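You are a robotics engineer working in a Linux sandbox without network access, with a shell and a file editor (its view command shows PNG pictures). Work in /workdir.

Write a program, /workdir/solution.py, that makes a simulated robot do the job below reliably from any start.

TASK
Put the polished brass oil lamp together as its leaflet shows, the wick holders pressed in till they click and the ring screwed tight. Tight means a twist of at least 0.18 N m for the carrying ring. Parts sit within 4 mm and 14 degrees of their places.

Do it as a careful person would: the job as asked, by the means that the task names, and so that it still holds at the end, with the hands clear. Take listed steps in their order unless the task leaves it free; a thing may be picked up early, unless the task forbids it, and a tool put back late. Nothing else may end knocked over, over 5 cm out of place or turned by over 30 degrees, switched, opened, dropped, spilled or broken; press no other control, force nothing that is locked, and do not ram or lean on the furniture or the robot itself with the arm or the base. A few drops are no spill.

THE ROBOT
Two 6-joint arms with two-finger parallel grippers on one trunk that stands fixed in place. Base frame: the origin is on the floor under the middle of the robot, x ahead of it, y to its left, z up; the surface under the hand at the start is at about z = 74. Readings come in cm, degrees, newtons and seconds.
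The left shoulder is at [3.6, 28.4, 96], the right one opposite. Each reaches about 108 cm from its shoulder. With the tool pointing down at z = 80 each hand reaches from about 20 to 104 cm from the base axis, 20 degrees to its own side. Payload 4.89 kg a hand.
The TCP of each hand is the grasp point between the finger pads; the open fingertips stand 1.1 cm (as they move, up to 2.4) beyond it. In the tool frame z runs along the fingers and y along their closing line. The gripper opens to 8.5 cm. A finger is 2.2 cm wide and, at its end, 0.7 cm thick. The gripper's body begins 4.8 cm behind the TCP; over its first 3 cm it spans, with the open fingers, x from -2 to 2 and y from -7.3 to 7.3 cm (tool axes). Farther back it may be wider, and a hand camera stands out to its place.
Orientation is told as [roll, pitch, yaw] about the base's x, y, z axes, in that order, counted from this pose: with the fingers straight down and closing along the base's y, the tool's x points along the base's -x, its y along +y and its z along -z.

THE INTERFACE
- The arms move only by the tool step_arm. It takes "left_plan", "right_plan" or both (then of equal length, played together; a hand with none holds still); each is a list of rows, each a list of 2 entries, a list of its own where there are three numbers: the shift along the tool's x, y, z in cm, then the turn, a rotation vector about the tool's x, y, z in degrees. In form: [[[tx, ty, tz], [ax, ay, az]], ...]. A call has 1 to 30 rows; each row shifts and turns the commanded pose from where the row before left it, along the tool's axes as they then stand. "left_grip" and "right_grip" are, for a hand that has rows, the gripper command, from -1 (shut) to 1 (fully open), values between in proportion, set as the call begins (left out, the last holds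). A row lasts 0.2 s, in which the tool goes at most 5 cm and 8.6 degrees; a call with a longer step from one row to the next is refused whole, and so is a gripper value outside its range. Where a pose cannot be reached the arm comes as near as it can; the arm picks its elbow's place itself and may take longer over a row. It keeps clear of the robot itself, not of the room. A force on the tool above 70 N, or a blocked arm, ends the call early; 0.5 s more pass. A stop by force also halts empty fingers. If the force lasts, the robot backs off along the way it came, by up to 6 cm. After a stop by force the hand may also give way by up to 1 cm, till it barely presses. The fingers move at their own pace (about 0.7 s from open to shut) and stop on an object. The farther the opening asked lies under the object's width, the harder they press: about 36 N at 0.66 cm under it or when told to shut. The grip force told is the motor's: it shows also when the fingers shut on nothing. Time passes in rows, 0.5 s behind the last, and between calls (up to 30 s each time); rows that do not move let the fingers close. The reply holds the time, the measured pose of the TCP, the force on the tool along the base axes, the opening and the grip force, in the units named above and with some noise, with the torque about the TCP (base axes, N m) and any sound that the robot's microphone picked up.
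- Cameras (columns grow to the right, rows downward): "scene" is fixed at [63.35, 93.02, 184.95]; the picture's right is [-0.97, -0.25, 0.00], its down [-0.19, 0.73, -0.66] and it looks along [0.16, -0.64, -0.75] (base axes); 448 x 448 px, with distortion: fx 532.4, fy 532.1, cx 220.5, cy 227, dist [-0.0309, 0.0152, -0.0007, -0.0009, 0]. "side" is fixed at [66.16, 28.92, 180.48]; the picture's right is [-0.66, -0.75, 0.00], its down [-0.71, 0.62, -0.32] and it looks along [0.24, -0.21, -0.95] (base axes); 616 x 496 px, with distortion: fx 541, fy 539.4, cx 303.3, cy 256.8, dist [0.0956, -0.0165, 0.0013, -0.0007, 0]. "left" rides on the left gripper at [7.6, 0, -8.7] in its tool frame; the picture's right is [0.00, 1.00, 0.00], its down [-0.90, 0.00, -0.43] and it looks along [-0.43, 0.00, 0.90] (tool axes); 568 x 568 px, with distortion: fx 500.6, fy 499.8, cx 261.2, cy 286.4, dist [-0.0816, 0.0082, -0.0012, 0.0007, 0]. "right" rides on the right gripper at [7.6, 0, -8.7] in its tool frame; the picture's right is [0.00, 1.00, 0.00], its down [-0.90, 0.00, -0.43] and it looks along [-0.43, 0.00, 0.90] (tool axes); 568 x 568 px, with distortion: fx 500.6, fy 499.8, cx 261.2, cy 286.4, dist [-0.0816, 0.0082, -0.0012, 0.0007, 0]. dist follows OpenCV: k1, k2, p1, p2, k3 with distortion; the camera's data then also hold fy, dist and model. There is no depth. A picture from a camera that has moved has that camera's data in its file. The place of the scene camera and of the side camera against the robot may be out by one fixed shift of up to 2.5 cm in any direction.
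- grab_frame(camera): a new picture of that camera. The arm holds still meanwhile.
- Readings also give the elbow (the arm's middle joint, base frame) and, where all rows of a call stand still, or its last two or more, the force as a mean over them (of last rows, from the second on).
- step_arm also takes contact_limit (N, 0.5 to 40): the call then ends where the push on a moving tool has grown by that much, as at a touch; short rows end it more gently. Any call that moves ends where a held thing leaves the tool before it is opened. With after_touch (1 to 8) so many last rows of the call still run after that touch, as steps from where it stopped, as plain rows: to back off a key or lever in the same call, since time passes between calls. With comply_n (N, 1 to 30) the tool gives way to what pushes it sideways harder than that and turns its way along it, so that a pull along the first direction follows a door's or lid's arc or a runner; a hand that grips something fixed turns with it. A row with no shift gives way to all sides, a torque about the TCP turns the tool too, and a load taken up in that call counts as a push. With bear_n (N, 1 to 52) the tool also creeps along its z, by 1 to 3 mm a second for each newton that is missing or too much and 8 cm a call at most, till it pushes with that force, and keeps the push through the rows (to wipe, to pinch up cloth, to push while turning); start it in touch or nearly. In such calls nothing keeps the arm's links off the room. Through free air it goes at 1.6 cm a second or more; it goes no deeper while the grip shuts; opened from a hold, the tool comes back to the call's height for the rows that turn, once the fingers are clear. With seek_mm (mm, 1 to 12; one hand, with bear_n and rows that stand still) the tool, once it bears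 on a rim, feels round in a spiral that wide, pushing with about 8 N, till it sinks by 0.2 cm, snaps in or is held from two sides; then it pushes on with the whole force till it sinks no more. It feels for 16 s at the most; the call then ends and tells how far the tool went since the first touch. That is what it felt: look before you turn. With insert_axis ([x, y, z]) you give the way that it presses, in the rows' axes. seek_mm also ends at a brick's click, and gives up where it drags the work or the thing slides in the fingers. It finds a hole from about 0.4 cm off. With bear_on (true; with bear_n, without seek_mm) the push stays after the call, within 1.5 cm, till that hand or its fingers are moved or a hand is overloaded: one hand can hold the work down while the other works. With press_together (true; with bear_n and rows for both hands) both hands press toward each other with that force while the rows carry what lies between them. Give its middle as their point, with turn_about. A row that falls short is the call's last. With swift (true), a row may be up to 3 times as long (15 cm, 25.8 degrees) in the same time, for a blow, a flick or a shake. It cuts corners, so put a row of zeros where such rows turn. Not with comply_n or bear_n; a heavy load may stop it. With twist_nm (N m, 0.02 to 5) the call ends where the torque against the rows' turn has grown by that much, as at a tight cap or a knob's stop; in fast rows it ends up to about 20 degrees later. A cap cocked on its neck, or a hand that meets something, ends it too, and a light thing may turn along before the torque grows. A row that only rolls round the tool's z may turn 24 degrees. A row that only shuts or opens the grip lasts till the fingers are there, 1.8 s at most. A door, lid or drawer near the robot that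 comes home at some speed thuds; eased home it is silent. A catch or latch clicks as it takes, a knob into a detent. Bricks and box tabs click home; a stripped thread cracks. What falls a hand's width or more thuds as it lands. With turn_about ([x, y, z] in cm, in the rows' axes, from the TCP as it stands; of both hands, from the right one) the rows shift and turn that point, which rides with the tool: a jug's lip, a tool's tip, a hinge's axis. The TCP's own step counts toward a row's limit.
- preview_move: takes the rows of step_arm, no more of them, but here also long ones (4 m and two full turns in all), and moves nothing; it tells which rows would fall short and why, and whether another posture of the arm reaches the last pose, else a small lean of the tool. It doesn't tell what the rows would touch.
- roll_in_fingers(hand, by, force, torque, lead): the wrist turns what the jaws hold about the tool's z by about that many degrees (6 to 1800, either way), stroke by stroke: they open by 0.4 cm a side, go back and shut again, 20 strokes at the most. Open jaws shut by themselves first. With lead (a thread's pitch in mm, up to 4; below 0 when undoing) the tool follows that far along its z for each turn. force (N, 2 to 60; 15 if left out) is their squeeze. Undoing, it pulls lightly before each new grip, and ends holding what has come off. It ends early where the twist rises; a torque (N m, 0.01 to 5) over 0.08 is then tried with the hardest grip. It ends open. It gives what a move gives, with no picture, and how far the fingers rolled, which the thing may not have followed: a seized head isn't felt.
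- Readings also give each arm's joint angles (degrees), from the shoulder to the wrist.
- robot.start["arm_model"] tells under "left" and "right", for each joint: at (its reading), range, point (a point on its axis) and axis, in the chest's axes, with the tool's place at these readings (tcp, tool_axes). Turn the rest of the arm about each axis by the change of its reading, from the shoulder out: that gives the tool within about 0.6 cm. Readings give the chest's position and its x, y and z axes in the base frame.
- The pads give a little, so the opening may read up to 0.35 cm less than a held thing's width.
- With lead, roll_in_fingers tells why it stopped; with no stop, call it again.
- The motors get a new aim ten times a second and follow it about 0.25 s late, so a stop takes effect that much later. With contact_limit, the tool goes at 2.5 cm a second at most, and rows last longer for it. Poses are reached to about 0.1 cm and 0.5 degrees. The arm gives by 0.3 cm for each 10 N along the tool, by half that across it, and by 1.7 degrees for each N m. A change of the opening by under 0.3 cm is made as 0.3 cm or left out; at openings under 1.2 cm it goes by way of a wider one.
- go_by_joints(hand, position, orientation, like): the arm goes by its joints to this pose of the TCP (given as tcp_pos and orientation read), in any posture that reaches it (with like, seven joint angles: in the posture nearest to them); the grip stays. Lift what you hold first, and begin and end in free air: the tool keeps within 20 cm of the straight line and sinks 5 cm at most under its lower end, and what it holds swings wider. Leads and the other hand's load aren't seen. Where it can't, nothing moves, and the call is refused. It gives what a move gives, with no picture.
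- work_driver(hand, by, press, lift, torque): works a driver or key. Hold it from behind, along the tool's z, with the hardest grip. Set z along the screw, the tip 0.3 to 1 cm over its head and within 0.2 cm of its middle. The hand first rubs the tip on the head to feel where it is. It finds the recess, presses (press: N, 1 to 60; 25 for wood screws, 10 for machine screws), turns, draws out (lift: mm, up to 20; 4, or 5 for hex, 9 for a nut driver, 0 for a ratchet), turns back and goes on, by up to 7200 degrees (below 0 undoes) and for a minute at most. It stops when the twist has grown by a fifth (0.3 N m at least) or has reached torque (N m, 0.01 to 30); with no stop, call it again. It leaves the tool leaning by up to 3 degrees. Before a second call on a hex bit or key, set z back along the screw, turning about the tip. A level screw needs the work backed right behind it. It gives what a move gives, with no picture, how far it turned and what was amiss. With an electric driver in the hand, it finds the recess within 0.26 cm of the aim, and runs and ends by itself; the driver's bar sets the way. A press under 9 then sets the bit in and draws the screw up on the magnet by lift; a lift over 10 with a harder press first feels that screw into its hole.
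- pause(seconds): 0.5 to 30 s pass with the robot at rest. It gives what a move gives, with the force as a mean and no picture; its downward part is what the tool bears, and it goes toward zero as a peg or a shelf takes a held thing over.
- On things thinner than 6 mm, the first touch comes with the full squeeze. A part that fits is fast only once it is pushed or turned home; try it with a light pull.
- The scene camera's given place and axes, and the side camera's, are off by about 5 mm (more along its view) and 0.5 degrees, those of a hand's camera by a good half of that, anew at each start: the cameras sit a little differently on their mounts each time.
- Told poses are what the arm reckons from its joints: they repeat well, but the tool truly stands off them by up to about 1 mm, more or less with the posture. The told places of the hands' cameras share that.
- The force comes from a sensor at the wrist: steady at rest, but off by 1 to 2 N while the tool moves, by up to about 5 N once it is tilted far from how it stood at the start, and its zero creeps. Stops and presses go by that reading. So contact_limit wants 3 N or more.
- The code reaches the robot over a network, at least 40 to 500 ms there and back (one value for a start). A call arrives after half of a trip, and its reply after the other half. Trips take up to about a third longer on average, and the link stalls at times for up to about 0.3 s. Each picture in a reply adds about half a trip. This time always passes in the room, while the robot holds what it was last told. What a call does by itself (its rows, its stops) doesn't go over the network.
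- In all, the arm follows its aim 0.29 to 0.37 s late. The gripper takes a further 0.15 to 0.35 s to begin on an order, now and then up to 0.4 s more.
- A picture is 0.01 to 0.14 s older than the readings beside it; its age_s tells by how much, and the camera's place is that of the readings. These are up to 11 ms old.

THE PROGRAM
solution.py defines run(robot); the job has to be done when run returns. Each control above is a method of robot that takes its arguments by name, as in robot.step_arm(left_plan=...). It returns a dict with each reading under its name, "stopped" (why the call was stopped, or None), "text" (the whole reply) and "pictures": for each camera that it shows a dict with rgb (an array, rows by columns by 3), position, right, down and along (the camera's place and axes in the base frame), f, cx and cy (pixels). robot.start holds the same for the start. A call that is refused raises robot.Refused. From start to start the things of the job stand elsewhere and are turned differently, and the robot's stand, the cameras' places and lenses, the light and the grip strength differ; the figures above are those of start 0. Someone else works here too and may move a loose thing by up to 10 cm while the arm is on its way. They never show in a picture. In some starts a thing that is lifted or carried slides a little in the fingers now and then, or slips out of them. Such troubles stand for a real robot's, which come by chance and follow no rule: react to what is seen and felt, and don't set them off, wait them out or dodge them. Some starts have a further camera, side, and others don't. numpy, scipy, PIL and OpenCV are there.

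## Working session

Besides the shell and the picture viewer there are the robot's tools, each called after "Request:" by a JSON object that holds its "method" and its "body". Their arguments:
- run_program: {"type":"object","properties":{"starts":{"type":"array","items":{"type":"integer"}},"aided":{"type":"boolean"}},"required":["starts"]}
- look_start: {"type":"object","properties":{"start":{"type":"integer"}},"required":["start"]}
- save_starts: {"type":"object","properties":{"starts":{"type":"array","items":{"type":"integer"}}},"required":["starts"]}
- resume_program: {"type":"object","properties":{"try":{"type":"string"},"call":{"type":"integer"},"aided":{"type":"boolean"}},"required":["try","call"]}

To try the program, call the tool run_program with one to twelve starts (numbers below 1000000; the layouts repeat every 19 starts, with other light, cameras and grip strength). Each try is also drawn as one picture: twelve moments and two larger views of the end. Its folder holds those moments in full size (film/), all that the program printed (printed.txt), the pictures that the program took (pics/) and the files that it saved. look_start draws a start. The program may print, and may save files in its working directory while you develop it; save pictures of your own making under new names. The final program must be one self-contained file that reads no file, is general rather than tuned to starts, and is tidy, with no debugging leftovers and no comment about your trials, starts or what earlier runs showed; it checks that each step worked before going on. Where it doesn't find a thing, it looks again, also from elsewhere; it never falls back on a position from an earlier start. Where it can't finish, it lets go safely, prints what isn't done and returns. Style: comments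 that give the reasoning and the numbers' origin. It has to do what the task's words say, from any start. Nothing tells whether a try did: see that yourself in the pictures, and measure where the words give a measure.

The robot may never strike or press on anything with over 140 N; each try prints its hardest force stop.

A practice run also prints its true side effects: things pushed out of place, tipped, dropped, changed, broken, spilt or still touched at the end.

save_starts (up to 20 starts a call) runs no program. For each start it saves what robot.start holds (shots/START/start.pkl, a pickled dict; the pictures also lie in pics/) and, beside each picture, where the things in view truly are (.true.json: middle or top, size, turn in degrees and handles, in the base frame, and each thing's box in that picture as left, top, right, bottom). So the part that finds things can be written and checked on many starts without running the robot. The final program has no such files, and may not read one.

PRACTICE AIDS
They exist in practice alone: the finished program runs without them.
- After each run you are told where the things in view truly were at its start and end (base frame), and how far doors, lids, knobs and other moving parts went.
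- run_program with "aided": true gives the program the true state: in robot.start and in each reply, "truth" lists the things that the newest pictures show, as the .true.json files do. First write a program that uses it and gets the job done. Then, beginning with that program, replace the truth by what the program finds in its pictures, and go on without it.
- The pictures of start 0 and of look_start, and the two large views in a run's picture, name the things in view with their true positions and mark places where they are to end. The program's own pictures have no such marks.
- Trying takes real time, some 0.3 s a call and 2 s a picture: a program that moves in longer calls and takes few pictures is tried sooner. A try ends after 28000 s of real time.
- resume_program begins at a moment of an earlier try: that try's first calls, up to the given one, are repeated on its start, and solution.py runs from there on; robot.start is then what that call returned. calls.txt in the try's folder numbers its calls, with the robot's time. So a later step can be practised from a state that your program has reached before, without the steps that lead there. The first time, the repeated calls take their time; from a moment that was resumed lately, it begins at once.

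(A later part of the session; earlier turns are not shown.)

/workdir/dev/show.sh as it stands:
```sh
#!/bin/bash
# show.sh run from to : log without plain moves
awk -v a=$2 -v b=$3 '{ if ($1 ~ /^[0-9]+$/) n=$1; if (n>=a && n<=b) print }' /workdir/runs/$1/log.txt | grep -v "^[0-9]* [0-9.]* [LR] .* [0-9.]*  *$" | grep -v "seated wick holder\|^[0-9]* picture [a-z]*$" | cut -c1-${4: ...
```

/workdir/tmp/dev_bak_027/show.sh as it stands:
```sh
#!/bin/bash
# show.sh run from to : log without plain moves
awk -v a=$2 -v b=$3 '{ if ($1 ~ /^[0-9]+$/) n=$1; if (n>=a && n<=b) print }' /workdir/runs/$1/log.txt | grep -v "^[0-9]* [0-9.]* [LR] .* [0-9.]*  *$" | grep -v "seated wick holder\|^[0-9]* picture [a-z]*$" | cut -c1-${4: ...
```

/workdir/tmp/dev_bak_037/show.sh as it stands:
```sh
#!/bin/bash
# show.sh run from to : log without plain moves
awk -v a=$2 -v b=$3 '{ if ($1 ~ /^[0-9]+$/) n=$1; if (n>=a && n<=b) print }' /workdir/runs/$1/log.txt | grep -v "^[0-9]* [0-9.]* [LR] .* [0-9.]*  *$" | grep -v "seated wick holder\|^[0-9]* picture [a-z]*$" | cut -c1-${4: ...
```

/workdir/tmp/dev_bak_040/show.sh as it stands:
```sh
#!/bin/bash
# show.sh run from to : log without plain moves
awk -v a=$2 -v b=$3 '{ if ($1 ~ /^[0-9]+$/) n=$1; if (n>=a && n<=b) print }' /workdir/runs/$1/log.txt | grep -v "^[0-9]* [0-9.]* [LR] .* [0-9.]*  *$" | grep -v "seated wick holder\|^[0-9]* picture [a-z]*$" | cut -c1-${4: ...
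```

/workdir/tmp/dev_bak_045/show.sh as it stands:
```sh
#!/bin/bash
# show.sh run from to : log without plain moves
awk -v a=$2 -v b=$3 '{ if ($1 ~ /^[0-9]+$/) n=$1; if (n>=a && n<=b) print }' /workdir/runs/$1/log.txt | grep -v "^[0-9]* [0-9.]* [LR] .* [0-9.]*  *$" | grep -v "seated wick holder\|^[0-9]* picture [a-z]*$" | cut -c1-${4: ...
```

```bash
cd /workdir/dev; ./show.sh 046_start258 160 192 260 | head -70; echo ------; ./show.sh 046_start247 165 204 260 | head -80
```

```text
163 picture right HELD font lid [ 0.04 -0.1   0.02] tilt -1
#   lined [0.07 0.02 0.03] [ 0.15 -0.13  0.07] [array([ 0. ,  1.2, -0.4, -0.3,  0.1,  0. ]), array([ 0.3,  0.2,  0.2, -0. ,  0. , -0.3])] [array([  0.79, 188.  ]), array([ 0.75, 76.  ]), array([ 0.98, 66.  ]), array([ 0.99, 84.  ])]
167 364.9 L 12 {'contact_limit': 6} [85.95, 4.92, 92.56] h-15 l4 F [0.7, 0.0, 0.4] [-0.06, 0.06, 0.02] 2.75 stopped in row 8 (left hand): TOUCH 
#   lowered [-0.04  0.02  0.51] [-0.1  0.3  2.2]
168 367.8 L 10 {'contact_limit': 11} [85.92, 4.95, 92.54] h-15 l4 F [0.3, -0.5, 0.3] [0.03, 0.08, 0.01] 2.75 stopped in row 10 (left hand): TOUCH 
#   lowered [-0.07  0.05  0.49] [-0.5 -0.2  2.1]
171 picture right HELD font lid [ 0.03 -0.02  0.46] tilt -1 true [86.0, 5.0, 95.2] t1 y-92.0
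172 picture left HELD font lid [ 0.03 -0.02  0.36] tilt -1 true [86.0, 5.0, 95.3] t1 y-92.0
#   swept 0 [ 0.07 -0.02  0.41] [-0.01 -0.19  0.  ] 0.38 252 0.87 248
#   swept 0 [ 0.07 -0.02  0.41] [-0.03 -0.21  0.  ] 0.38 252 0.87 246
#   swept 1.8 [ 0.06 -0.02  0.42] [ 0.04 -0.1  -0.  ] 0.38 252 0.88 248
#   lined [ 0.03 -0.    0.44] [0.01 0.41 0.06] [array([-0.1, -0. , -0.2,  0.2, -0.1,  0. ]), array([0.4, 0.1, 0.1, 0.1, 0.1, 0.3])] [array([  0.84, 179.  ]), array([ 1., 76.]), array([ 0.99, 69.  ]), array([ 0.99, 78.  ])]
174 picture right HELD font lid [ 0.05 -0.06 -0.01] tilt -1
#   lined [ 0.05 -0.03  0.04] [0.09 0.35 0.01] [array([-0.3,  0.5, -0.5, -0. , -0.1,  0. ]), array([0.5, 0. , 0. , 0.1, 0.1, 0.2])] [array([  0.81, 183.  ]), array([ 1., 74.]), array([ 0.94, 69.  ]), array([ 1., 82.])]
178 387.3 L 12 {'contact_limit': 6} [86.07, 4.82, 92.57] h-15 l3 F [0.0, 0.1, 0.5] [-0.02, 0.01, 0.0] 2.75 stopped in row 12 (left hand): TOUCH 
#   lowered [ 0.   -0.05  0.04] [-0.2  0.1  2.7]
#   seated font lid [-0.   -0.01  0.06] 1.0 58
#   == state font lid at call 181
# carrying ring: no hand can get at it
184 picture left UNKNOWN carrying ring [73.6, 0.1, 74.9] t103 y-52.0
#   seated carrying ring [0. 0. 0.] 0.0 0
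#   detected carrying ring [73.41  0.11 74.89] [0.99]
#   glimpse [72.99  0.5  75.99] [(0, 40), (0, 58), (0, 76)]
#   forgot wick holder [68.    8.   74.72] 0.11 36
#   seated carrying ring [0. 0. 0.] 0.0 0
#   detected carrying ring [73.42  0.07 74.89] [0.99 0.94]
#   detected wick holder [67.65  7.96 74.72] [0.89 0.94]
# carrying ring: no hand can get at it
#   seated carrying ring [0. 0. 0.] 0.0 0
#   detected carrying ring [73.42  0.08 74.89] [1.]
#   glimpse [72.98  0.21 75.99] [(0, 40), (0, 58), (0, 76)]
#   seated carrying ring [0. 0. 0.] 0.0 0
#   detected carrying ring [73.41  0.06 74.89] [0.97 0.99]
# carrying ring: no hand can get at it
------
168 389.9 R 27 {'contact_limit': 4} [75.84, -28.16, 76.39] h-120 l0 F [0.5, -0.2, 0.7] [0.04, 0.06, 0.0] 0.0 stopped in row 27 (right hand): TOUCH 
173 picture right UNKNOWN carrying ring [80.3, -18.1, 74.9] t103 y112.0
#   seated carrying ring [0. 0. 0.] 0.0 0
#   detected carrying ring [ 80.25 -18.34  74.92] [0.96]
#   glimpse [ 79.19 -18.51  76.03] [(0, 40), (0, 58), (0, 76)]
#   seated carrying ring [0. 0. 0.] 0.0 0
#   detected carrying ring [ 80.26 -18.33  74.92] [0.96 0.99]
#   RAKE right [ 80.26 -18.33  74.92] [ 76.43 -20.54  76.6 ] [ 81.2  -17.79  76.6 ] [ 0.  0. -1.]
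181 443.0 R 19 {'contact_limit': 8} [77.49, -19.73, 76.39] h-150 l0 F [-0.3, 1.1, 1.7] [0.08, 0.02, 0.01] 0.0 stopped in row 7 (right hand): TOUCH 
185 picture right UNKNOWN carrying ring [81.2, -17.5, 74.9] t103 y115.0
#   seated carrying ring [0. 0. 0.] 0.0 0
#   detected carrying ring [ 81.15 -17.74  74.92] [0.99]
#   glimpse [ 80.01 -17.98  76.03] [(0, 40), (0, 58), (0, 76)]
#   seated carrying ring [0. 0. 0.] 0.0 0
#   detected carrying ring [ 81.16 -17.74  74.92] [0.97 1.  ]
#   RAKE right [ 81.16 -17.74  74.92] [ 76.69 -17.74  76.6 ] [ 85.19 -17.74  76.6 ] [ 0.  0. -1.]
191 484.5 R 27 {'contact_limit': 4} [76.68, -17.68, 76.37] h-0 l-0 F [0.2, -0.8, 0.3] [0.11, 0.03, 0.02] 0.0 stopped in row 27 (right hand): TOUCH 
196 picture right UNKNOWN carrying ring [89.1, -18.1, 74.9] t103 y92.0
#   seated carrying ring [0. 0. 0.] 0.0 0
#   detected carrying ring [ 89.01 -18.32  74.92] [1.]
#   glimpse [ 87.84 -18.33  76.03] [(0, 40), (0, 58), (0, 76)]
#   seated carrying ring [0. 0. 0.] 0.0 0
#   detected carrying ring [ 89.02 -18.34  74.92] [1. 1.]
# carrying ring: no hand can get at it
#   seated carrying ring [0. 0. 0.] 0.0 0
#   detected carrying ring [ 89.   -18.36  74.92] [1.]
#   glimpse [ 87.83 -18.39  76.03] [(0, 40), (0, 58), (0, 76)]
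#   seated carrying ring [0. 0. 0.] 0.0 0
#   detected carrying ring [ 89.01 -18.36  74.92] [1.   0.99]
# carrying ring: no hand can get at it
#   seated carrying ring [0. 0. 0.] 0.0 0
#   detected carrying ring [ 88.99 -18.34  74.92] [1.]
#   glimpse [ 87.8  -18.38  76.03] [(0, 40), (0, 58), (0, 76)]
```

```bash
cd /workdir/dev; cat m7_plan.py
```

```text
# ------------------------------------------------------------------ choosing grasps

class Place:
    """Somewhere to put a part: its pose on the host (None: in the base frame), the turn about the
    upright after which it fits again (0: any), and how deep it goes into or onto the host."""

    def __init__(self, host, local, spin, depth=0.0, screwed=False, tipped=False):
        self.host, self.local, self.spin, self.depth, self.screwed = host, local, spin, depth, screwed
        self.tipped = tipped                   # the part won't stay as it is put down
        self.cost = 0.0                        # of the carries that are left from here on

    def suits(self, grip, T, held):
        """Whether a part that rests at T may be brought here in this grip."""
        if self.screwed:
            # The wrist's last joint does the screwing, so the tool has to be in line with the thread.
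            bite = fingertip(grip.width) - apply(held, grip.point)[2]
            return grip.cost == 0 and held[2, 2] < -0.999 and norm(held[:2, 3]) < 0.15 and bite > 0.8
        lean = angle_between((self.pose() @ inverse(held))[:3, 2], -Z)
        return lean < 100 and not (grip.rough and abs(self.pose()[2, 2] - T[2, 2]) > 0.05)

    def pose(self, angle=0):
        local = turned(self.local, turn(Z, angle), self.local[:3, 3])
        return self.host.T @ local if self.host else local


class Transfer:
    """One carry: the hand, its grip, the part's pose in the tool's axes, the openings on the way
    in and on the way out, and the place with the part's turn on it."""

    def __init__(self, cost, hand, grip, held, opening, release, place, angle):
        self.cost, self.hand, self.grip, self.held = cost, hand, grip, held
        self.opening, self.release, self.place, self.angle = opening, release, place, angle

    def is_like(self, hand, held):
        return hand == self.hand and abs(angle_between(held[:3, 2], Z) - angle_between(self.held[:3, 2], Z)) < 6


RISE = 5.0          # a hand comes straight down from this far over its grasp, and leaves that way


def strain(hand, T):
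    """How awkward a pose is for the arm: it grows near the joints' limits; infinite out of reach."""
    q = joints_for(hand, T)
    if q is None:
        return np.inf
    margin = np.minimum(q - JOINT_LOW, JOINT_HIGH - q)
    return (np.maximum(1 - margin / 20, 0) ** 2).sum() + abs(q[5]) / 500 + abs(q[4] - 90) / 400


def grasps(kind, T, table):
    """Ways to take a part that rests at T: (cost, grip, tool poses that are all alike to the part).
    The fingers close along a line that is level, or nearly so on a part that leans on something."""
    upright = abs(T[2, 2]) > 0.999
    ways = []
    for grip in kind.grips:
        around = [turn(Z, angle) @ X for angle in range(0, 180, 15 if abs(T[2, 2]) > 0.7 else 180)]
        lines = [side * T[:3, :3] @ line for line in grip.lines or around for side in (1, -1)]
        lines = [line for line in lines if abs(line[2]) < (0.25 if grip.rough else 0.5)]
        point, tip = apply(T, grip.point), fingertip(grip.width)
        corners = np.array([(x, y, tip) for x in (-1.1, 1.1) for y in (-grip.width / 2, grip.width / 2)])
        # Where on the pad the contact may lie: across it, and how far behind its tip.
        across, bite = (a.ravel() for a in np.meshgrid(np.linspace(-0.9, 0.9, 19), np.arange(0.2, 2.7, 0.04)))
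        contacts = np.c_[across, 0 * across, tip - bite]
        costs = grip.cost + 0.3 / np.minimum(bite, 1.1 - np.abs(across)) + 0.1 * bite + 0.05 * np.abs(across)
        for alike in [lines] if upright and lines else [[line] for line in lines]:
            bank = 0 if upright or grip.rough else np.degrees(np.arcsin(alike[0][2]))
            for lean in range(-64, 65, 4):
                axes = [tool_axes(heading_of(line) - 90, lean, bank) for line in alike]
                pads = point + (corners - contacts[:, None]) @ axes[0].T
                fits = (apply(inverse(T), pads)[..., 2].min(1) >= grip.floor) & (pads[..., 2].min(1) >= table + 0.07)
                # Beside the best hold, some at the pads' rims for tight corners and a deep one for far places.
                for n in {np.where(some, costs, np.inf).argmin() for some in (
                        fits, *[fits & part for part in (bite < 0.5, bite > 2.5, across < -0.75, across > 0.75)])
                        if some.any()}:
                    tools = [pose(point - R @ contacts[n], R) for R in axes]
                    ways.append((costs[n] + abs(lean) / 150 + abs(bank) / 40, grip, tools))
    return sorted(ways, key=lambda way: way[0])


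def easiest(hand, grip, tools, rise, rooms):
    """Of these tool poses the one that suits the arm and leaves good room, shut and on the way up with
    the fingers as far open as may be: its cost (infinite if there is none), its number and that opening."""
    choice = (np.inf, 0, 0)
    for cost, n in sorted((strain(hand, tool), n) for n, tool in enumerate(tools)):
        if cost >= choice[0]:
            break
        shut = rooms[-1].spare(hand, tools[n], grip.width)
        for slack, extra in ((2.2, 0), (1.2, 0.25), (0.7, 0.6)) if shut >= 0 else ():
            spare, opening = shut, min(grip.width + slack, FULL_OPEN)
            for room in rooms:
                spare = min(spare, room.column(hand, tools[n], rise, opening)) if spare >= 0 else spare
            if spare >= 0:
                cost += extra + 0.6 * max(0.6 - spare, 0) + strain(hand, shifted(tools[n], rise * Z)) / 2
                choice = min(choice, (cost, n, opening))
                break
    return choice


def is_handy(kind, T, room):
    """Whether there is a fair choice of firm grasps for a part at T."""
    rooms = (Room(room.table, apply(T, kind.mesh.skin)), room)
    takes = (easiest(hand, grip, tools, RISE, rooms)[0] < np.inf
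             for _, grip, tools in grasps(kind, T, room.table) if not grip.rough for hand in HANDS)
    return len(list(itertools.islice(filter(None, takes), 8))) == 8


def best_transfer(kind, T, places, room, failed=(), enough=0.35):
    """An easy single carry of a part from T to one of the places, or None. The room holds
    everything but the part. Grasps like those of failed carries count as harder."""
    rooms = (Room(room.table, apply(T, kind.mesh.skin)), room)
    best = None
    for cost, grip, tools in grasps(kind, T, room.table):
        if best and cost + enough + min(place.cost for place in places) >= best.cost:
            break
        suited = [place for place in places if place.suits(grip, T, inverse(tools[0]) @ T)]
        for hand in HANDS if suited else ():
            taking, n, opening = easiest(hand, grip, tools, RISE, rooms)
            held = inverse(tools[n]) @ T
            taking += cost + 0.7 * sum(other.is_like(hand, held) for other in failed)
            for place in suited:
                if taking + place.cost < (best.cost if best else np.inf):
                    angles = range(0, 360, place.spin or 15)
                    putting, n, release = easiest(hand, grip, [place.pose(a) @ inverse(held) for a in angles],
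                                                  place.depth + 1.5, (room,))
                    total = taking + putting + place.cost
                    if total < (best.cost if best else np.inf):
                        best = Transfer(total, hand, grip, held, opening, release, place, angles[n])
    return best


def free_spots(room, radius, near, count=3):
    """Clear spots on the table where both hands work well, the roomiest and nearest first."""
    spots = np.array([(x, y, room.table) for x in range(68, 88, 2) for y in range(-34, 46, 2)], float)
    clear = cKDTree(room.points[:, :2]).query(spots[:, :2])[0] - radius
    merit = np.minimum(clear, 9) - 0.06 * norm(spots - near) - 0.08 * np.abs(spots[:, 1]) - 0.05 * spots[:, 0]
    chosen = []
    for n in np.argsort(-merit):
        if clear[n] > 2.5 and len(chosen) < count and all(norm(spots[n] - spot) > 12 for spot in chosen):
            chosen.append(spots[n])
    return chosen


def stands_at(spot, kind):
    """The places in which a part can be left on this spot of the table."""
    for rest in kind.rests:
        spin = kind.spin if abs(rest[2, 2]) > 0.999 else 360
        for heading in range(0, spin or 1, 30):
            yield Place(None, pose(spot, turn(Z, heading)) @ rest, spin)


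def drawn_back(tool):
    """The tool moved back on its level by 10 cm, which takes its fingers from under the widest part."""
    return shifted(tool, -10 * unit(tool[:3, 2] * (1, 1, 0)))


def best_overturn(thing, room, failed):
    """The carry that rights a part which lies upside down, or None. Over the table a hand can turn it
    by some 120 degrees only. It is then stood on edge, leaning on the fingers, and sinks as they draw back."""
    kind = thing.kind
    for spot, lean in itertools.product(free_spots(room, kind.mesh.radius, thing.middle), (60, 70)):
        edges = [Place(None, shifted(kind.resting(lean, spin), spot), 0, tipped=True) for spin in range(0, 360, 90)]
        plan = best_transfer(kind, thing.T, edges, room, failed)
        if plan:
            tool = plan.place.pose(plan.angle) @ inverse(plan.held)
            if all(room.spare(plan.hand, blend(tool, drawn_back(tool), n / 4), plan.release) >= 0 for n in range(5)):
                return plan
    return None


def best_rake(kind, T, room, middle):
    """A hand and the two ends of a stroke by which its shut fingers, just over the table, sweep a
    part that no grasp can take toward the open and the table's middle (an x); or None."""
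    skin, centre = apply(T, kind.mesh.skin), apply(T, kind.mesh.middle)
    own, plan = Room(room.table, skin), cKDTree(room.points[:, :2])

    def merit(shift):
        """The room around the part and on the robot's side of it, less its distance from the middle."""
        corridor = (centre + shift - np.outer((0, 0, 4, 8), X))[:, :2]
        return np.minimum(plan.query(corridor)[0], 8).mean() - 0.3 * max(abs((centre + shift)[0] - middle) - 8, 0)

    gap = min(room.tree.query(skin)[0].min(), 0.6) - 0.15
    shifts = [turn(Z, heading) @ X * length for heading in range(0, 360, 30) for length in (8, 5, 3)]
    shifts = [s for s in shifts if merit(s) > merit(0)
              and all(room.tree.query(skin + n / 4 * s)[0].min() > gap for n in range(1, 5))]
    tip = np.array([(x, y, fingertip(0)) for x in (-1.1, 1.1) for y in (-0.75, 0.75)])
    for shift, lean in itertools.product(sorted(shifts, key=merit, reverse=True), (0, 15, 30, 45, 60, 70)):
        way = unit(shift)
        off_line = np.abs((skin - centre) @ np.cross(Z, way))
        rear = centre + way * ((skin - centre) @ way)[off_line < 0.75].min()
        for heading, roll, hand in itertools.product(range(0, 360 if lean else 1, 15), range(0, 360, 30), HANDS):
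            R = tool_axes(heading, lean) @ turn(Z, roll)
            # The fingers' edges push; their slanted backs would ride up on the part.
            if abs(R[:, 1] @ way) > 0.3:
                continue
            at_rear = pose(vec(*(rear - R @ tip.mean(0))[:2], room.table + 0.15 - (tip @ R[2]).min()), R)
            last = shifted(at_rear, shift - way)
            if room.spare(hand, last, 0) < 0:
                continue
            firsts = (shifted(at_rear, -back * way) for back in (1.5, 2.2, 3, 4))
            first = next((F for F in firsts if own.column(None, F, RISE, 0) >= 0), None)
            if first is not None and all(room.spare(hand, blend(first, last, n / 6), 0) >= 0 for n in range(6)) \
                    and all(room.column(hand, end, RISE, 0) >= 0 for end in (first, last)):
                return hand, first, last
    return None


def detour(thing, goals, room, failed, count):
    """The first carry of a route to the goals on which the part is put down and taken anew
    so many times, or None."""
    kind = thing.kind
    for spot in free_spots(room, kind.mesh.radius, thing.middle):
        targets = goals
        for _ in range(count):
            stands = list(stands_at(spot, kind))
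            for stand in stands:
                onward = targets and best_transfer(kind, stand.pose(), targets, room, enough=0.85)
                stand.cost = onward.cost if onward else np.inf
            targets = sorted((stand for stand in stands if stand.cost < np.inf), key=lambda stand: stand.cost)[:8]
        transfer = targets and best_transfer(kind, thing.T, targets, room, failed)
        if transfer:
            return transfer
    return None
```

```bash
cd /workdir/dev; cat m9_job.py
```

```text
# ------------------------------------------------------------------ the job

TIGHT = 0.26        # N m: well over the 0.18 asked, and under the 0.4 or so that turns the foot on the table
ORDER = (*STACK, WICK, SHADE)


class Job(Bench):
    """Takes the parts and fits them to the lamp."""

    def goals(self, kind):
        """Where the next part of this kind is to go. The far sockets come first, for a hand
        reaches them over the near ones."""
        places = self.free_places(kind, self.lamp)
        return [max(places, key=lambda place: place.pose()[0, 3])] if kind is WICK else places

    def shadowed(self):
        """A part that the lamp will have put out of reach when its turn comes, with a carry to a
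        better spot; or None."""
        built = {kind: Thing(kind, self.lamp[0].T @ pose((0, 0, SEAT[kind]))) for kind in STACK}
        for thing in self.loose():
            earlier = [kind for kind in STACK if ORDER.index(kind) < ORDER.index(thing.kind)]
            room = self.room([thing] + [t for t in self.things if t.kind in earlier],
                             [apply(built[kind].T, kind.mesh.skin) for kind in earlier])
            if earlier and not thing.place and not is_handy(thing.kind, thing.T, room):
                goals = sockets(built[FONT]) if thing.kind is WICK else [on_rod(self.lamp[0], thing.kind)]
                plan = detour(thing, goals, self.room([thing]), (), 1)
                if plan:
                    return thing, plan
        return None

    def make_ready(self):
        """Moves such parts out while only the foot stands in the way."""
        for _ in range(5):
            move = self.shadowed()
            if not move:
                break
            with contextlib.suppress(Trouble):
                self.carry(*move)

    def choose(self, kind, goals, failed):
        """The part of this kind that has the shortest route to a goal, and its first carry; or None."""
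        rooms = {thing: self.room([thing]) for thing in self.loose() if thing.kind is kind}
        direct = [(thing, best_transfer(kind, thing.T, goals, room, failed)) for thing, room in rooms.items()]
        direct += [(t, best_overturn(t, room, failed)) for t, room in rooms.items() if t.T[2, 2] < -0.9]
        best = min((pair for pair in direct if pair[1]), key=lambda pair: pair[1].cost, default=None)
        # Over a cost of 3.7 the arm is near its limits, and it pays to put the part down on the way.
        for count in () if best and best[1].cost < 3.7 else (1,) if best else (1, 2):
            for thing, room in rooms.items():
                plan = detour(thing, goals, room, failed, count)
                if plan and (not best or plan.cost < best[1].cost + 0.25):
                    return thing, plan
        return best

    def unblock(self, things):
        """A part that hems one of these in, and its carry to a clear spot; or None."""
        for thing, other in itertools.product(things, self.loose()):
            gap = norm(thing.middle - other.middle) - thing.kind.mesh.radius - other.kind.mesh.radius
            if other is not thing and not other.place and gap < 3:
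                room = self.room([other])
                spots = free_spots(room, other.kind.mesh.radius, other.middle)
                stands = [stand for spot in spots for stand in stands_at(spot, other.kind)]
                plan = stands and best_transfer(other.kind, other.T, stands, room)
                if plan:
                    return other, plan
        return None

    def mount(self, kind):
        """Gets one part of this kind onto the lamp, with new tries after any trouble."""
        failed = []
        for _ in range(16):
            try:
                if self.advance(kind, failed):
                    return
            except Trouble as trouble:
                print(f'{kind.name}: {trouble}')
        raise Lost(f'the {kind.name} would not go on')

    def advance(self, kind, failed):
        """Does what is next for a part of this kind: a carry, or making it fast. Tells whether it is done."""
        for hand in HANDS:
            self.empty(hand)
        if not any(t.kind is kind for t in self.loose()):
            self.search([kind])
        things = [t for t in self.loose() if t.kind is kind]
        if not things:
            raise Lost(f'the {kind.name} is nowhere to be seen')
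        for thing in things:
            if thing.place and thing.place.host in self.lamp:
                return self.finish(thing)
        move = self.choose(kind, self.goals(kind), failed) or self.unblock(things)
        if not move:
            self.rake(things[0])
        elif not self.carry(*move):
            failed.append(move[1])
        return False

    def rake(self, thing):
        """Sweeps a part out of a tight corner or from afar with the fingertips. It has to be sought anew."""
        arms, stroke = self.arms, best_rake(thing.kind, thing.T, self.room([thing]), self.middle())
        try:
            if not stroke:
                raise Trouble('no hand can get at it')
            hand, first, last = stroke
            print('  RAKE', hand, thing.middle, first[:3, 3], last[:3, 3], first[:3, 2])
            self.move(hand, shifted(first, RISE * Z), 0, RISE)
            # A shade lies only 0.2 high, so the fingertips feel for the table and skim it.
            arms.follow(hand, [shifted(first, -0.4 * Z)], step=0.2, contact_limit=4)
            high = arms.tool(hand)[2, 3] - first[2, 3]
            if high < 0.2:
                arms.follow(hand, [shifted(last, (high + 0.05) * Z)], step=0.3, contact_limit=8)
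                thing.T = shifted(thing.T, (arms.tool(hand) - first)[:3, 3])
            arms.rise(hand, RISE)
        finally:
            self.lose(thing)

    def finish(self, thing):
        """Presses a wick holder home or screws the ring tight, and makes sure by sight that
        the part sits in its place."""
        fast, views = True, []
        hand = min(HANDS, key=lambda h: norm(self.arms.tool(h)[:3, 3] - thing.middle))
        try:
            if thing.kind is WICK:
                self.find_lamp([self.look(hand)])
                self.press(thing)
            elif thing.kind is RING:
                self.screw(thing)
        except Trouble as trouble:
            print(f'{thing.kind.name}: {trouble}')
            fast = False
        hand = min(HANDS, key=lambda h: norm(self.arms.tool(h)[:3, 3] - thing.middle))
        for heading in (None, -60, 60, 0):
            view = self.look(hand) if heading is None else self.glance(thing.middle, heading, 30)
            if view:
                views.append(view)
                self.find_lamp(views, far=len(views) > 2)
                if self.is_seated(thing, view):
                    self.lamp += [thing] if fast else []
                    return fast
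        print(f'{thing.kind.name}: it is not seen in its place')
        self.lose(thing)
        return False

    def inspect(self):
        """Looks the finished lamp over. The ring locks the stack, but a wick holder or a shade
        could have been knocked off since. Gives the kinds of those that are gone."""
        views = list(filter(None, [self.glance(self.lamp[0].middle + 4 * Z, heading, 35) for heading in (-35, 35)]))
        self.find_lamp(views, far=len(views) > 1)
        gone = []
        for part in self.lamp[1 + len(STACK):]:
            share, count = support(views, part, self.things)
            print('  inspect', part.kind.name, round(share, 2), count)
            if share < 0.25 and count >= 20:
                print(f'{part.kind.name}: it has left its place')
                self.lamp.remove(part)
                self.lose(part)
                gone.append(part.kind)
        return gone

    def carry(self, thing, plan):
        """Takes a part and puts it in its next place. Tells whether that went as planned. If not,
        a part that is still held goes back, and one that is lost is sought."""
        origin = thing.place or Place(None, thing.T, 360)
        try:
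            self.take(thing, plan)
            self.bring_in(thing, plan)
            self.put(thing, plan)
            return True
        except Trouble as trouble:
            print(f'{thing.kind.name}: {trouble}')
        finally:
            if thing.hand:
                # Fingers that have just lost a part are still closing.
                self.arms.grip(plan.hand, 0)
                with contextlib.suppress(Trouble):
                    if self.holds(plan):
                        back = Transfer(0, plan.hand, plan.grip, thing.T, plan.opening, plan.opening, origin, 0)
                        self.put(thing, back)
                self.empty(plan.hand)
        self.search([thing.kind])
        return False

    def empty(self, hand):
        """Gives up the part that a hand had. If it is still there, it is lowered until something bears it."""
        arms, thing = self.arms, self.held(hand)
        if thing:
            if arms.grip(hand, 0) > 0.07:
                tool = arms.tool(hand)
                arms.follow(hand, [shifted(tool, (self.table - tool[2, 3]) * Z)], step=0.5, contact_limit=5)
            self.lose(thing)
            arms.grip(hand, min(arms.opening(hand) + 1.5, FULL_OPEN))
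            arms.rise(hand, 3)

    def withdraw(self, hand):
        self.empty(hand)
        if not self.park(hand):
            self.move(hand, PARK[hand])

    # -------------------------------------------------------------- taking

    def holds(self, plan):
        # Closed on nothing, the opening reads 0; a part that slid may be held where it is slimmer.
        return self.arms.opening(plan.hand) > min(0.35 * plan.grip.width, 0.5)

    def pad_axes(self, thing, grip):
        """Axes at a held part's grip: across the part, along the closing line and along the part."""
        across = unit(np.cross(Y, thing.T[:3, 2]) + 1e-3 * X)
        return pose(apply(thing.T, grip.point), np.c_[across, Y, np.cross(across, Y)])

    def in_hand_play(self, thing, grip):
        """The pads fix a part along their closing line; it can slide between them and swing about that line."""
        spin = 0 if not thing.kind.spin else 2.0 if thing.kind in (BRACKET, FONT) else 0.7
        return Play([thing], self.pad_axes(thing, grip), (0.12, 0.04, 0.12), (0.7, 2.5, spin))

    def find_in_hand(self, thing, grip, views):
        """Allows for a slide in the fingers. Tells whether there was one."""
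        before, (share, count) = thing.T, support(views, thing, self.things)
        down, matches = -views[0].tools[thing.hand][2, :3] * (1, 0, 1), []
        # A part may also swivel where it is held by a bulge, or slide on down until its top catches.
        # A match that far off needs more proof, and so does a short outline, which may fit by chance.
        slide, swivel = ((1.2, 0, 1.2), (0, 30, 0), 21), ((0.4, 0, 0.4), (24, 24, 0), 9)
        for drop, (shift, swing, steps), proof in ((0, slide, 0.1), (0, swivel, 0.25), (1.8, slide, 0.25),
                                                   (3.6, slide, 0.25)):
            thing.T, needed = shifted(before, drop * down), share + proof + 12 / max(count, 40)
            wide = Play([thing], self.pad_axes(thing, grip), shift, swing)
            if needed < 1 and (sweep(views, self.things, wide, steps) > 0.05 or drop):
                fit(views, self.things, [self.in_hand_play(thing, grip)], (5, 3, 2))
                new_share, new_count = support(views, thing, self.things)
                if new_share > needed and new_count > 0.5 * count:
                    matches.append((new_share ** 2 * new_count, thing.T))
                    print('  swept', drop, (thing.T - before)[:3, 3], rotvec(thing.T[:3, :3] @ before[:3, :3].T), round(share, 2), count, round(new_share, 2), new_count)
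        thing.T = max(matches, key=lambda match: match[0])[1] if matches else before
        if not matches and share < 0.25 and count >= 20:
            raise Trouble('it is not seen in the fingers')
        return bool(matches)

    def take(self, thing, plan):
        """Looks at the part from close by, grips it and lifts it."""
        arms, hand, grip = self.arms, plan.hand, plan.grip
        self.move(hand, shifted(thing.T @ inverse(plan.held), RISE * Z), plan.opening, RISE)
        view, before = self.look(hand), thing.middle
        swing = 3 if thing.kind.spin or thing.T[2, 2] < 0.9 else 0
        fit([view], self.things, [sliding([thing], 0.3, swing), wobble(view)], (10, 5, 3, 2))
        print('  seen', thing.kind.name, thing.middle - before, np.round(support([view], thing, self.things), 2))
        if support([view], thing, self.things)[0] < 0.65 or norm(thing.middle - before) > 0.7:
            self.lose(thing)
            raise Trouble('it is not where it was')
        if self.notice(view):
            raise Trouble('something was moved near it')
        tool = thing.T @ inverse(plan.held)
        stopped = arms.follow(hand, [shifted(tool, (RISE - 1) * Z), shifted(tool, 0.8 * Z)], step=1.5, contact_limit=6)
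        if not stopped:
            arms.settle(hand, shifted(tool, 0.8 * Z), 0.08)
            arms.follow(hand, [tool], step=0.2, contact_limit=5)
        print('  down', stopped, (arms.tool(hand) - tool)[:3, 3])
        reached = norm((arms.tool(hand) - tool)[:3, 3]) < 0.25
        allowed = 0.55 * grip.width if grip.rough or grip.width < 0.7 else 0.4
        if not reached or abs(arms.grip(hand, 0) - grip.width) > allowed:
            arms.grip(hand, plan.opening)
            arms.rise(hand, RISE)
            if not thing.place:
                self.lose(thing)
            raise Trouble('the fingers missed it' if reached else 'the fingers met something')
        held = inverse(arms.tool(hand)) @ thing.T
        thing.T, thing.hand, thing.place = shifted(held, -apply(held, grip.point)[1] * Y), hand, None
        arms.rise(hand, RISE, 1.2)
        view = self.look(hand)
        fit([view], self.things, [self.in_hand_play(thing, grip)], (6, 3, 2))
        self.find_in_hand(thing, grip, [view])
        print('  held', arms.opening(hand), apply(inverse(held) @ thing.T, grip.point) - grip.point, rotvec((inverse(held) @ thing.T)[:3, :3]), support([view], thing, self.things))

    def bring_in(self, thing, plan):
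        """Carries a part low toward the table's middle before it is lifted high and turned. What falls
        from 20 cm can bounce and roll 10 cm and more, over the edge or out of reach."""
        hand, now = plan.hand, self.arms.tool(plan.hand)
        inward = np.clip(now[0, 3], self.middle() - 5, self.middle() + 7) - now[0, 3]
        if plan.place.host and abs(inward) > 3:
            room, load = self.room_for(hand), apply(thing.T, thing.kind.mesh.skin[::3])
            for aside in (0, 5, -5, 10, -10, 15, -15):
                T = shifted(now, vec(inward, aside, 0))
                if strain(hand, T) < 1 and all(room.spare(hand, blend(now, T, n / 6), plan.grip.width, load) > n / 4
                                               for n in range(1, 7)):
                    self.arms.go(hand, [T], step=2.5)
                    break

    # -------------------------------------------------------------- putting

    def seat(self, thing, plan, height=0.0):
        """The tool's pose with the held part so high over its place."""
        return shifted(plan.place.pose(plan.angle), height * Z) @ inverse(thing.T)

    def host_plays(self, place):
        if place.host in self.lamp:
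            # The foot is loose, but one or two pictures tell its turn only once the bracket is on.
            # Bracket and font can also turn a little on the square rod.
            swing = 1.5 if any(part.kind is BRACKET for part in self.lamp) else 0.3
            return [Play(self.lamp, self.lamp[0].T, (0.15, 0.15, 0.04), (0.1, 0.1, swing))] + [
                sliding([part], 0.03, 2) for part in self.lamp[1:] if part is place.host]
        return [Play([place.host], pose(place.pose()[:3, 3]), (0.15, 0.15, 0.04), (0, 0, 0.2))] if place.host else []

    def line_up(self, thing, plan, height):
        """Brings the held part over its place, at this height over its seat, by both hands' cameras."""
        arms, hand, place = self.arms, plan.hand, plan.place
        for _ in range(5):
            before = self.seat(thing, plan, height)
            if norm((arms.tool(hand) - before)[:3, 3]) > 1.5:
                above = next((up for up in (3, 2, 1) if strain(hand, shifted(before, up * Z)) < 1), 0.2)
                self.move(hand, shifted(before, above * Z), down=height + above)
            # It may have slid on the way, and hang lower than is known.
            if arms.follow(hand, [before], step=0.5, contact_limit=6) and self.holds(plan):
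                arms.rise(hand, 0.8)
            side = place.host and self.watch(place.pose()[:3, 3] + (height + 0.2) * Z, hand, height)
            views = [self.look(hand)] + ([side] if side else [])
            if not self.holds(plan):
                raise Trouble('it slipped out of the fingers')
            plays = [self.in_hand_play(thing, plan.grip)] + [wobble(view, 0.15) for view in views[1:]]
            fit(views, self.things, plays + self.host_plays(place), (8, 4, 2, 2))
            slid = self.find_in_hand(thing, plan.grip, views)
            if place.host in self.lamp:
                if self.find_lamp(views):
                    continue
                if self.agreement(views)[0] < 0.35:
                    self.seek_lamp()
                    continue
            goal = self.seat(thing, plan, height)
            print('  lined', (goal - before)[:3, 3], rotvec(goal[:3, :3] @ before[:3, :3].T), [p.used.round(1) for p in plays], [np.round(support([v], t, self.things), 2) for v in views for t in (thing, place.host) if t])
            if self.room().spare(hand, self.seat(thing, plan), plan.grip.width) < -0.45:
                raise Trouble('it slid too far in the fingers')
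            if not slid and norm((goal - before)[:3, 3]) < 0.3:
                return
        raise Trouble('it would not line up')

    def lower(self, thing, plan):
        """Lowers the lined-up part until it meets something. Tells whether it has reached its seat."""
        arms, hand, place = self.arms, plan.hand, plan.place
        seat = self.seat(thing, plan)
        # A wick holder stops 0.2 short of its click, the ring at its thread.
        near_enough = 1.0 if not place.host else THREAD + 0.17 if place.screwed else 0.45

        def height():
            return arms.tool(hand)[2, 3] - seat[2, 3]

        def stuck():
            return self.holds(plan) and height() > near_enough

        def sink(line, push):
            # Slowly onto the rod's tip and over its taper (2 cm), faster along it, slowly onto the seat.
            for left, step in ([(place.depth - 2.6, 0.15), (0.7, 0.5)] if place.depth > 3.5 else []) + [(-0.4, 0.1)]:
                if left < height() and arms.follow(hand, [shifted(line, left * Z)], step=step, contact_limit=push):
                    break
            print('  lowered', (arms.tool(hand) - seat)[:3, 3], arms.load(hand))

        def work_down():
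            """Pushes on more firmly for as long as that gains way: a chamfer may lead it in, or it rubs on the rod."""
            before = np.inf
            while stuck() and height() < before - 0.15:
                before = height()
                if norm(arms.load(hand)[:2]) > 1.5:
                    arms.relieve(hand, arms.load(hand) * (1, 1, 0))
                sink(shifted(arms.tool(hand), -height() * Z), 11)

        arms.settle(hand, shifted(seat, (place.depth + 0.6) * Z))
        arms.tare(hand)
        sink(seat, 6)
        work_down()
        if stuck() and height() > place.depth - 0.35:
            # It stands on the rim. At 7 N the feeling drags less than the 10 N that would shift the foot.
            arms.hold_still(hand, bear_n=7, seek_mm=4, insert_axis=(-arms.tool(hand)[2, :3]).tolist())
            print('  felt', (arms.tool(hand) - seat)[:3, 3])
            if height() < place.depth - 0.35:
                work_down()
        if not self.holds(plan):
            raise Trouble('it slipped out of the fingers')
        return height() < near_enough

    def put(self, thing, plan):
        """Takes the held part to its place, works it in and lets go."""
        arms, hand, place, kind = self.arms, plan.hand, plan.place, thing.kind
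        height, angle = place.depth + 0.6, plan.angle
        # A square hole has 7 degrees of play each way. If it catches, it is tried a little turned.
        for more in (0, 0, 8, -8) if kind in (BRACKET, FONT) else (0, 0, 0):
            plan.angle = angle + more
            self.line_up(thing, plan, height)
            if self.lower(thing, plan):
                break
            arms.rise(hand, (self.seat(thing, plan, height) - arms.tool(hand))[2, 3], 0.7)
        else:
            if kind is BRACKET and place.host:
                self.seek_lamp()
            raise Trouble('it would not go in')
        if place.screwed:
            self.stroke(hand)
            plan.angle = heading_of((inverse(place.pose()) @ arms.tool(hand) @ thing.T)[:3, 0])
        thing.T, thing.hand, thing.place = place.pose(plan.angle), None, place if place.host else None
        arms.grip(hand, plan.release)
        if place.tipped:
            self.lose(thing)
            arms.follow(hand, [drawn_back(arms.tool(hand))], step=0.4, contact_limit=8)
        arms.rise(hand, 1.5 if kind in (WICK, RING) and place.host else max(place.depth + 1.5, 3), 2)

    # -------------------------------------------------------------- making fast

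    def straddle(self, thing):
        """A hand and a pose near its present one in which the fingers bear on a wick holder's shoulder with the
        wick between them: level, by their lower edges, or upright, by their tips. Slanted, they would slide off."""
        room, tip = self.room([thing]), fingertip(0.5)
        ways = [(lean, (1.1, 0, tip - 0.9)) for lean in (90, 84, 78)] + [(lean, (0, 0, tip)) for lean in (0, 10, -10)]
        for hand in sorted(HANDS, key=lambda h: norm(self.arms.tool(h)[:3, 3] - thing.middle)):
            now = self.arms.tool(hand)
            tools = [pose(apply(thing.T, WICK_SHOULDER * Z), tool_axes(heading, lean)) @ pose(-vec(*contact))
                     for lean, contact in ways for heading in heading_of(now[:3, 1]) + np.arange(0, 360, 15)]
            for tool in sorted(tools, key=lambda T: strain(hand, T) + norm(rotvec(now[:3, :3].T @ T[:3, :3])) / 40):
                if room.column(hand, shifted(tool, -0.3 * Z), 2, 2.4) >= 0:
                    return hand, tool
        raise Trouble('there is no room to press it')

    def press(self, thing):
        """Pushes a wick holder down in its socket until it clicks. That may take 45 N, and a grip slips on
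        the polished brass at about 22. The fingers are shut, or the sloping shoulder would wedge them apart.
        The push grows by steps and is kept free of side loads, for the foot is loose."""
        arms, (hand, tool) = self.arms, self.straddle(thing)
        # Before the click it stands 0.2 higher.
        self.move(hand, shifted(tool, 0.9 * Z), 2.4)
        arms.go(hand, [shifted(tool, 0.35 * Z)], step=0.3)
        arms.tare(hand)
        arms.heard = ''
        arms.grip(hand, 0)
        for _ in range(16):
            load = arms.load(hand)
            print('  press', (arms.tool(hand) - tool)[:3, 3], load, arms.opening(hand), arms.heard)
            # One that bears more than any click takes is home already.
            home = arms.heard or load[2] > 50
            if home or arms.tool(hand)[2, 3] < tool[2, 3] - 0.8:
                break
            arms.relieve(hand, vec(load[0], load[1], -6))
        # The push is let off only so far that no step can turn into a pull.
        for _ in range(8):
            load = arms.load(hand)
            if load[2] > 7:
                arms.relieve(hand, vec(load[0], load[1], min(0.5 * load[2], 12)))
                print('  eased', (arms.tool(hand) - tool)[:3, 3], arms.load(hand))
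        arms.grip(hand, 2.4)
        arms.rise(hand, 2.5)
        if not home:
            raise Trouble('it did not click')

    def stroke(self, hand):
        """Turns the held ring on under a light push until the last joint reads -100 degrees, which leaves it
        60 for the tightening. Tells whether the twist rose. That stop comes 0.3 s late, hence the slow rows."""
        way = min(self.arms.joints(hand)[5] + 100, 225)
        count = int(np.ceil(way / 7.5))
        return way > 3 and self.arms.rows(hand, [[[0, 0, 0], [0, 0, way / count]]] * count, twist_nm=0.1, bear_n=3)

    def tighten(self, hand):
        """Turns the ring on by steps of 3 degrees, with each of which its twist grows by about 0.03 N m. That is
        read at once, for it fades at rest, and over three steps, for a reading scatters by 0.03."""
        arms, twists = self.arms, [0, 0]
        for n in range(18):
            arms.rows(hand, [[[0, 0, 0], [0, 0, 1.5]]] * 2)
            twists.append(arms.reply[hand + '_moment'][2])
            twist = np.mean(twists[-3:])
            print('  twist', twists[-1], arms.joints(hand)[5], arms.opening(hand), arms.heard)
            if twist > TIGHT or (n > 4 and twist < 0.07):
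                break
        # A twist that grows no more turns the whole lamp.
        return twist > TIGHT - 0.05

    def screw(self, thing):
        """Screws the ring down in half turns, after each of which the fingers find it as before. They pinch
        its hoop by the faces, like a key's bow; held by its rim it would twist out of them."""
        arms, wide = self.arms, 5.6                    # the hoop is 4.1 across
        # At this height the pads cover the hoop's top and end over its neck.
        point = apply(thing.place.pose(), 4.7 * Z)
        tools = [pose(point, tool_axes(heading_of(thing.T[:3, 0]) + half, 0)) for half in (0, 180)]
        ways = itertools.product(HANDS, tools)
        hand, tool = min(ways, key=lambda way: strain(*way) + norm(arms.tool(way[0])[:3, 3] - point) / 20)
        self.withdraw(OTHER[hand])
        self.move(hand, tool, wide)
        try:
            for _ in range(24):
                if not 0.3 < arms.grip(hand, 0) < 1.1:
                    raise Trouble('the fingers missed its hoop')
                stopped = self.stroke(hand)
                print('  turn', stopped and stopped[:60], round(arms.tool(hand)[2, 3] - point[2], 2), arms.force(hand), arms.reply[hand + '_moment'], arms.joints(hand)[5], arms.opening(hand))
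                if stopped and self.tighten(hand):
                    return
                if arms.joints(hand)[5] < -90:
                    load = arms.force(hand)
                    arms.grip(hand, wide)
                    # A side load shows that the tool's axis lies off the rod's, by half of what the arm gave.
                    load = (load - arms.force(hand)) * (1, 1, 0)
                    shift = 0.007 * load * (norm(load) > 2.5) + (point - arms.tool(hand)[:3, 3]) * Z
                    back = [[[0, 0, 0], [0, 0, -22.5]]] * 8
                    arms.rows(hand, [[(shift @ arms.tool(hand)[:3, :3]).tolist(), [0, 0, 0]], *back])
            raise Trouble('it would not get tight')
        finally:
            arms.grip(hand, wide)


def run(robot):
    job = Job(robot)
    steps = [*STACK, WICK, WICK, WICK, WICK, SHADE, SHADE]
    try:
        job.survey()
        job.make_ready()
        for _ in range(3):
            while steps:
                job.mount(steps[0])
                steps.pop(0)
            steps = job.inspect()
            if not steps:
                break
        else:
            raise Lost('parts keep leaving their places')
    except Exception as trouble:               # whatever it was, the hands still have to let go and leave
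        print('  ', __import__('traceback').format_exc())
        print(f'Stopped: {trouble}. Not done: {", ".join(kind.name for kind in steps) or "the last look-over"}.')
    for hand in HANDS:
        try:
            job.withdraw(hand)
        except Trouble as trouble:
            print(f'The {hand} hand is not parked: {trouble}')
```

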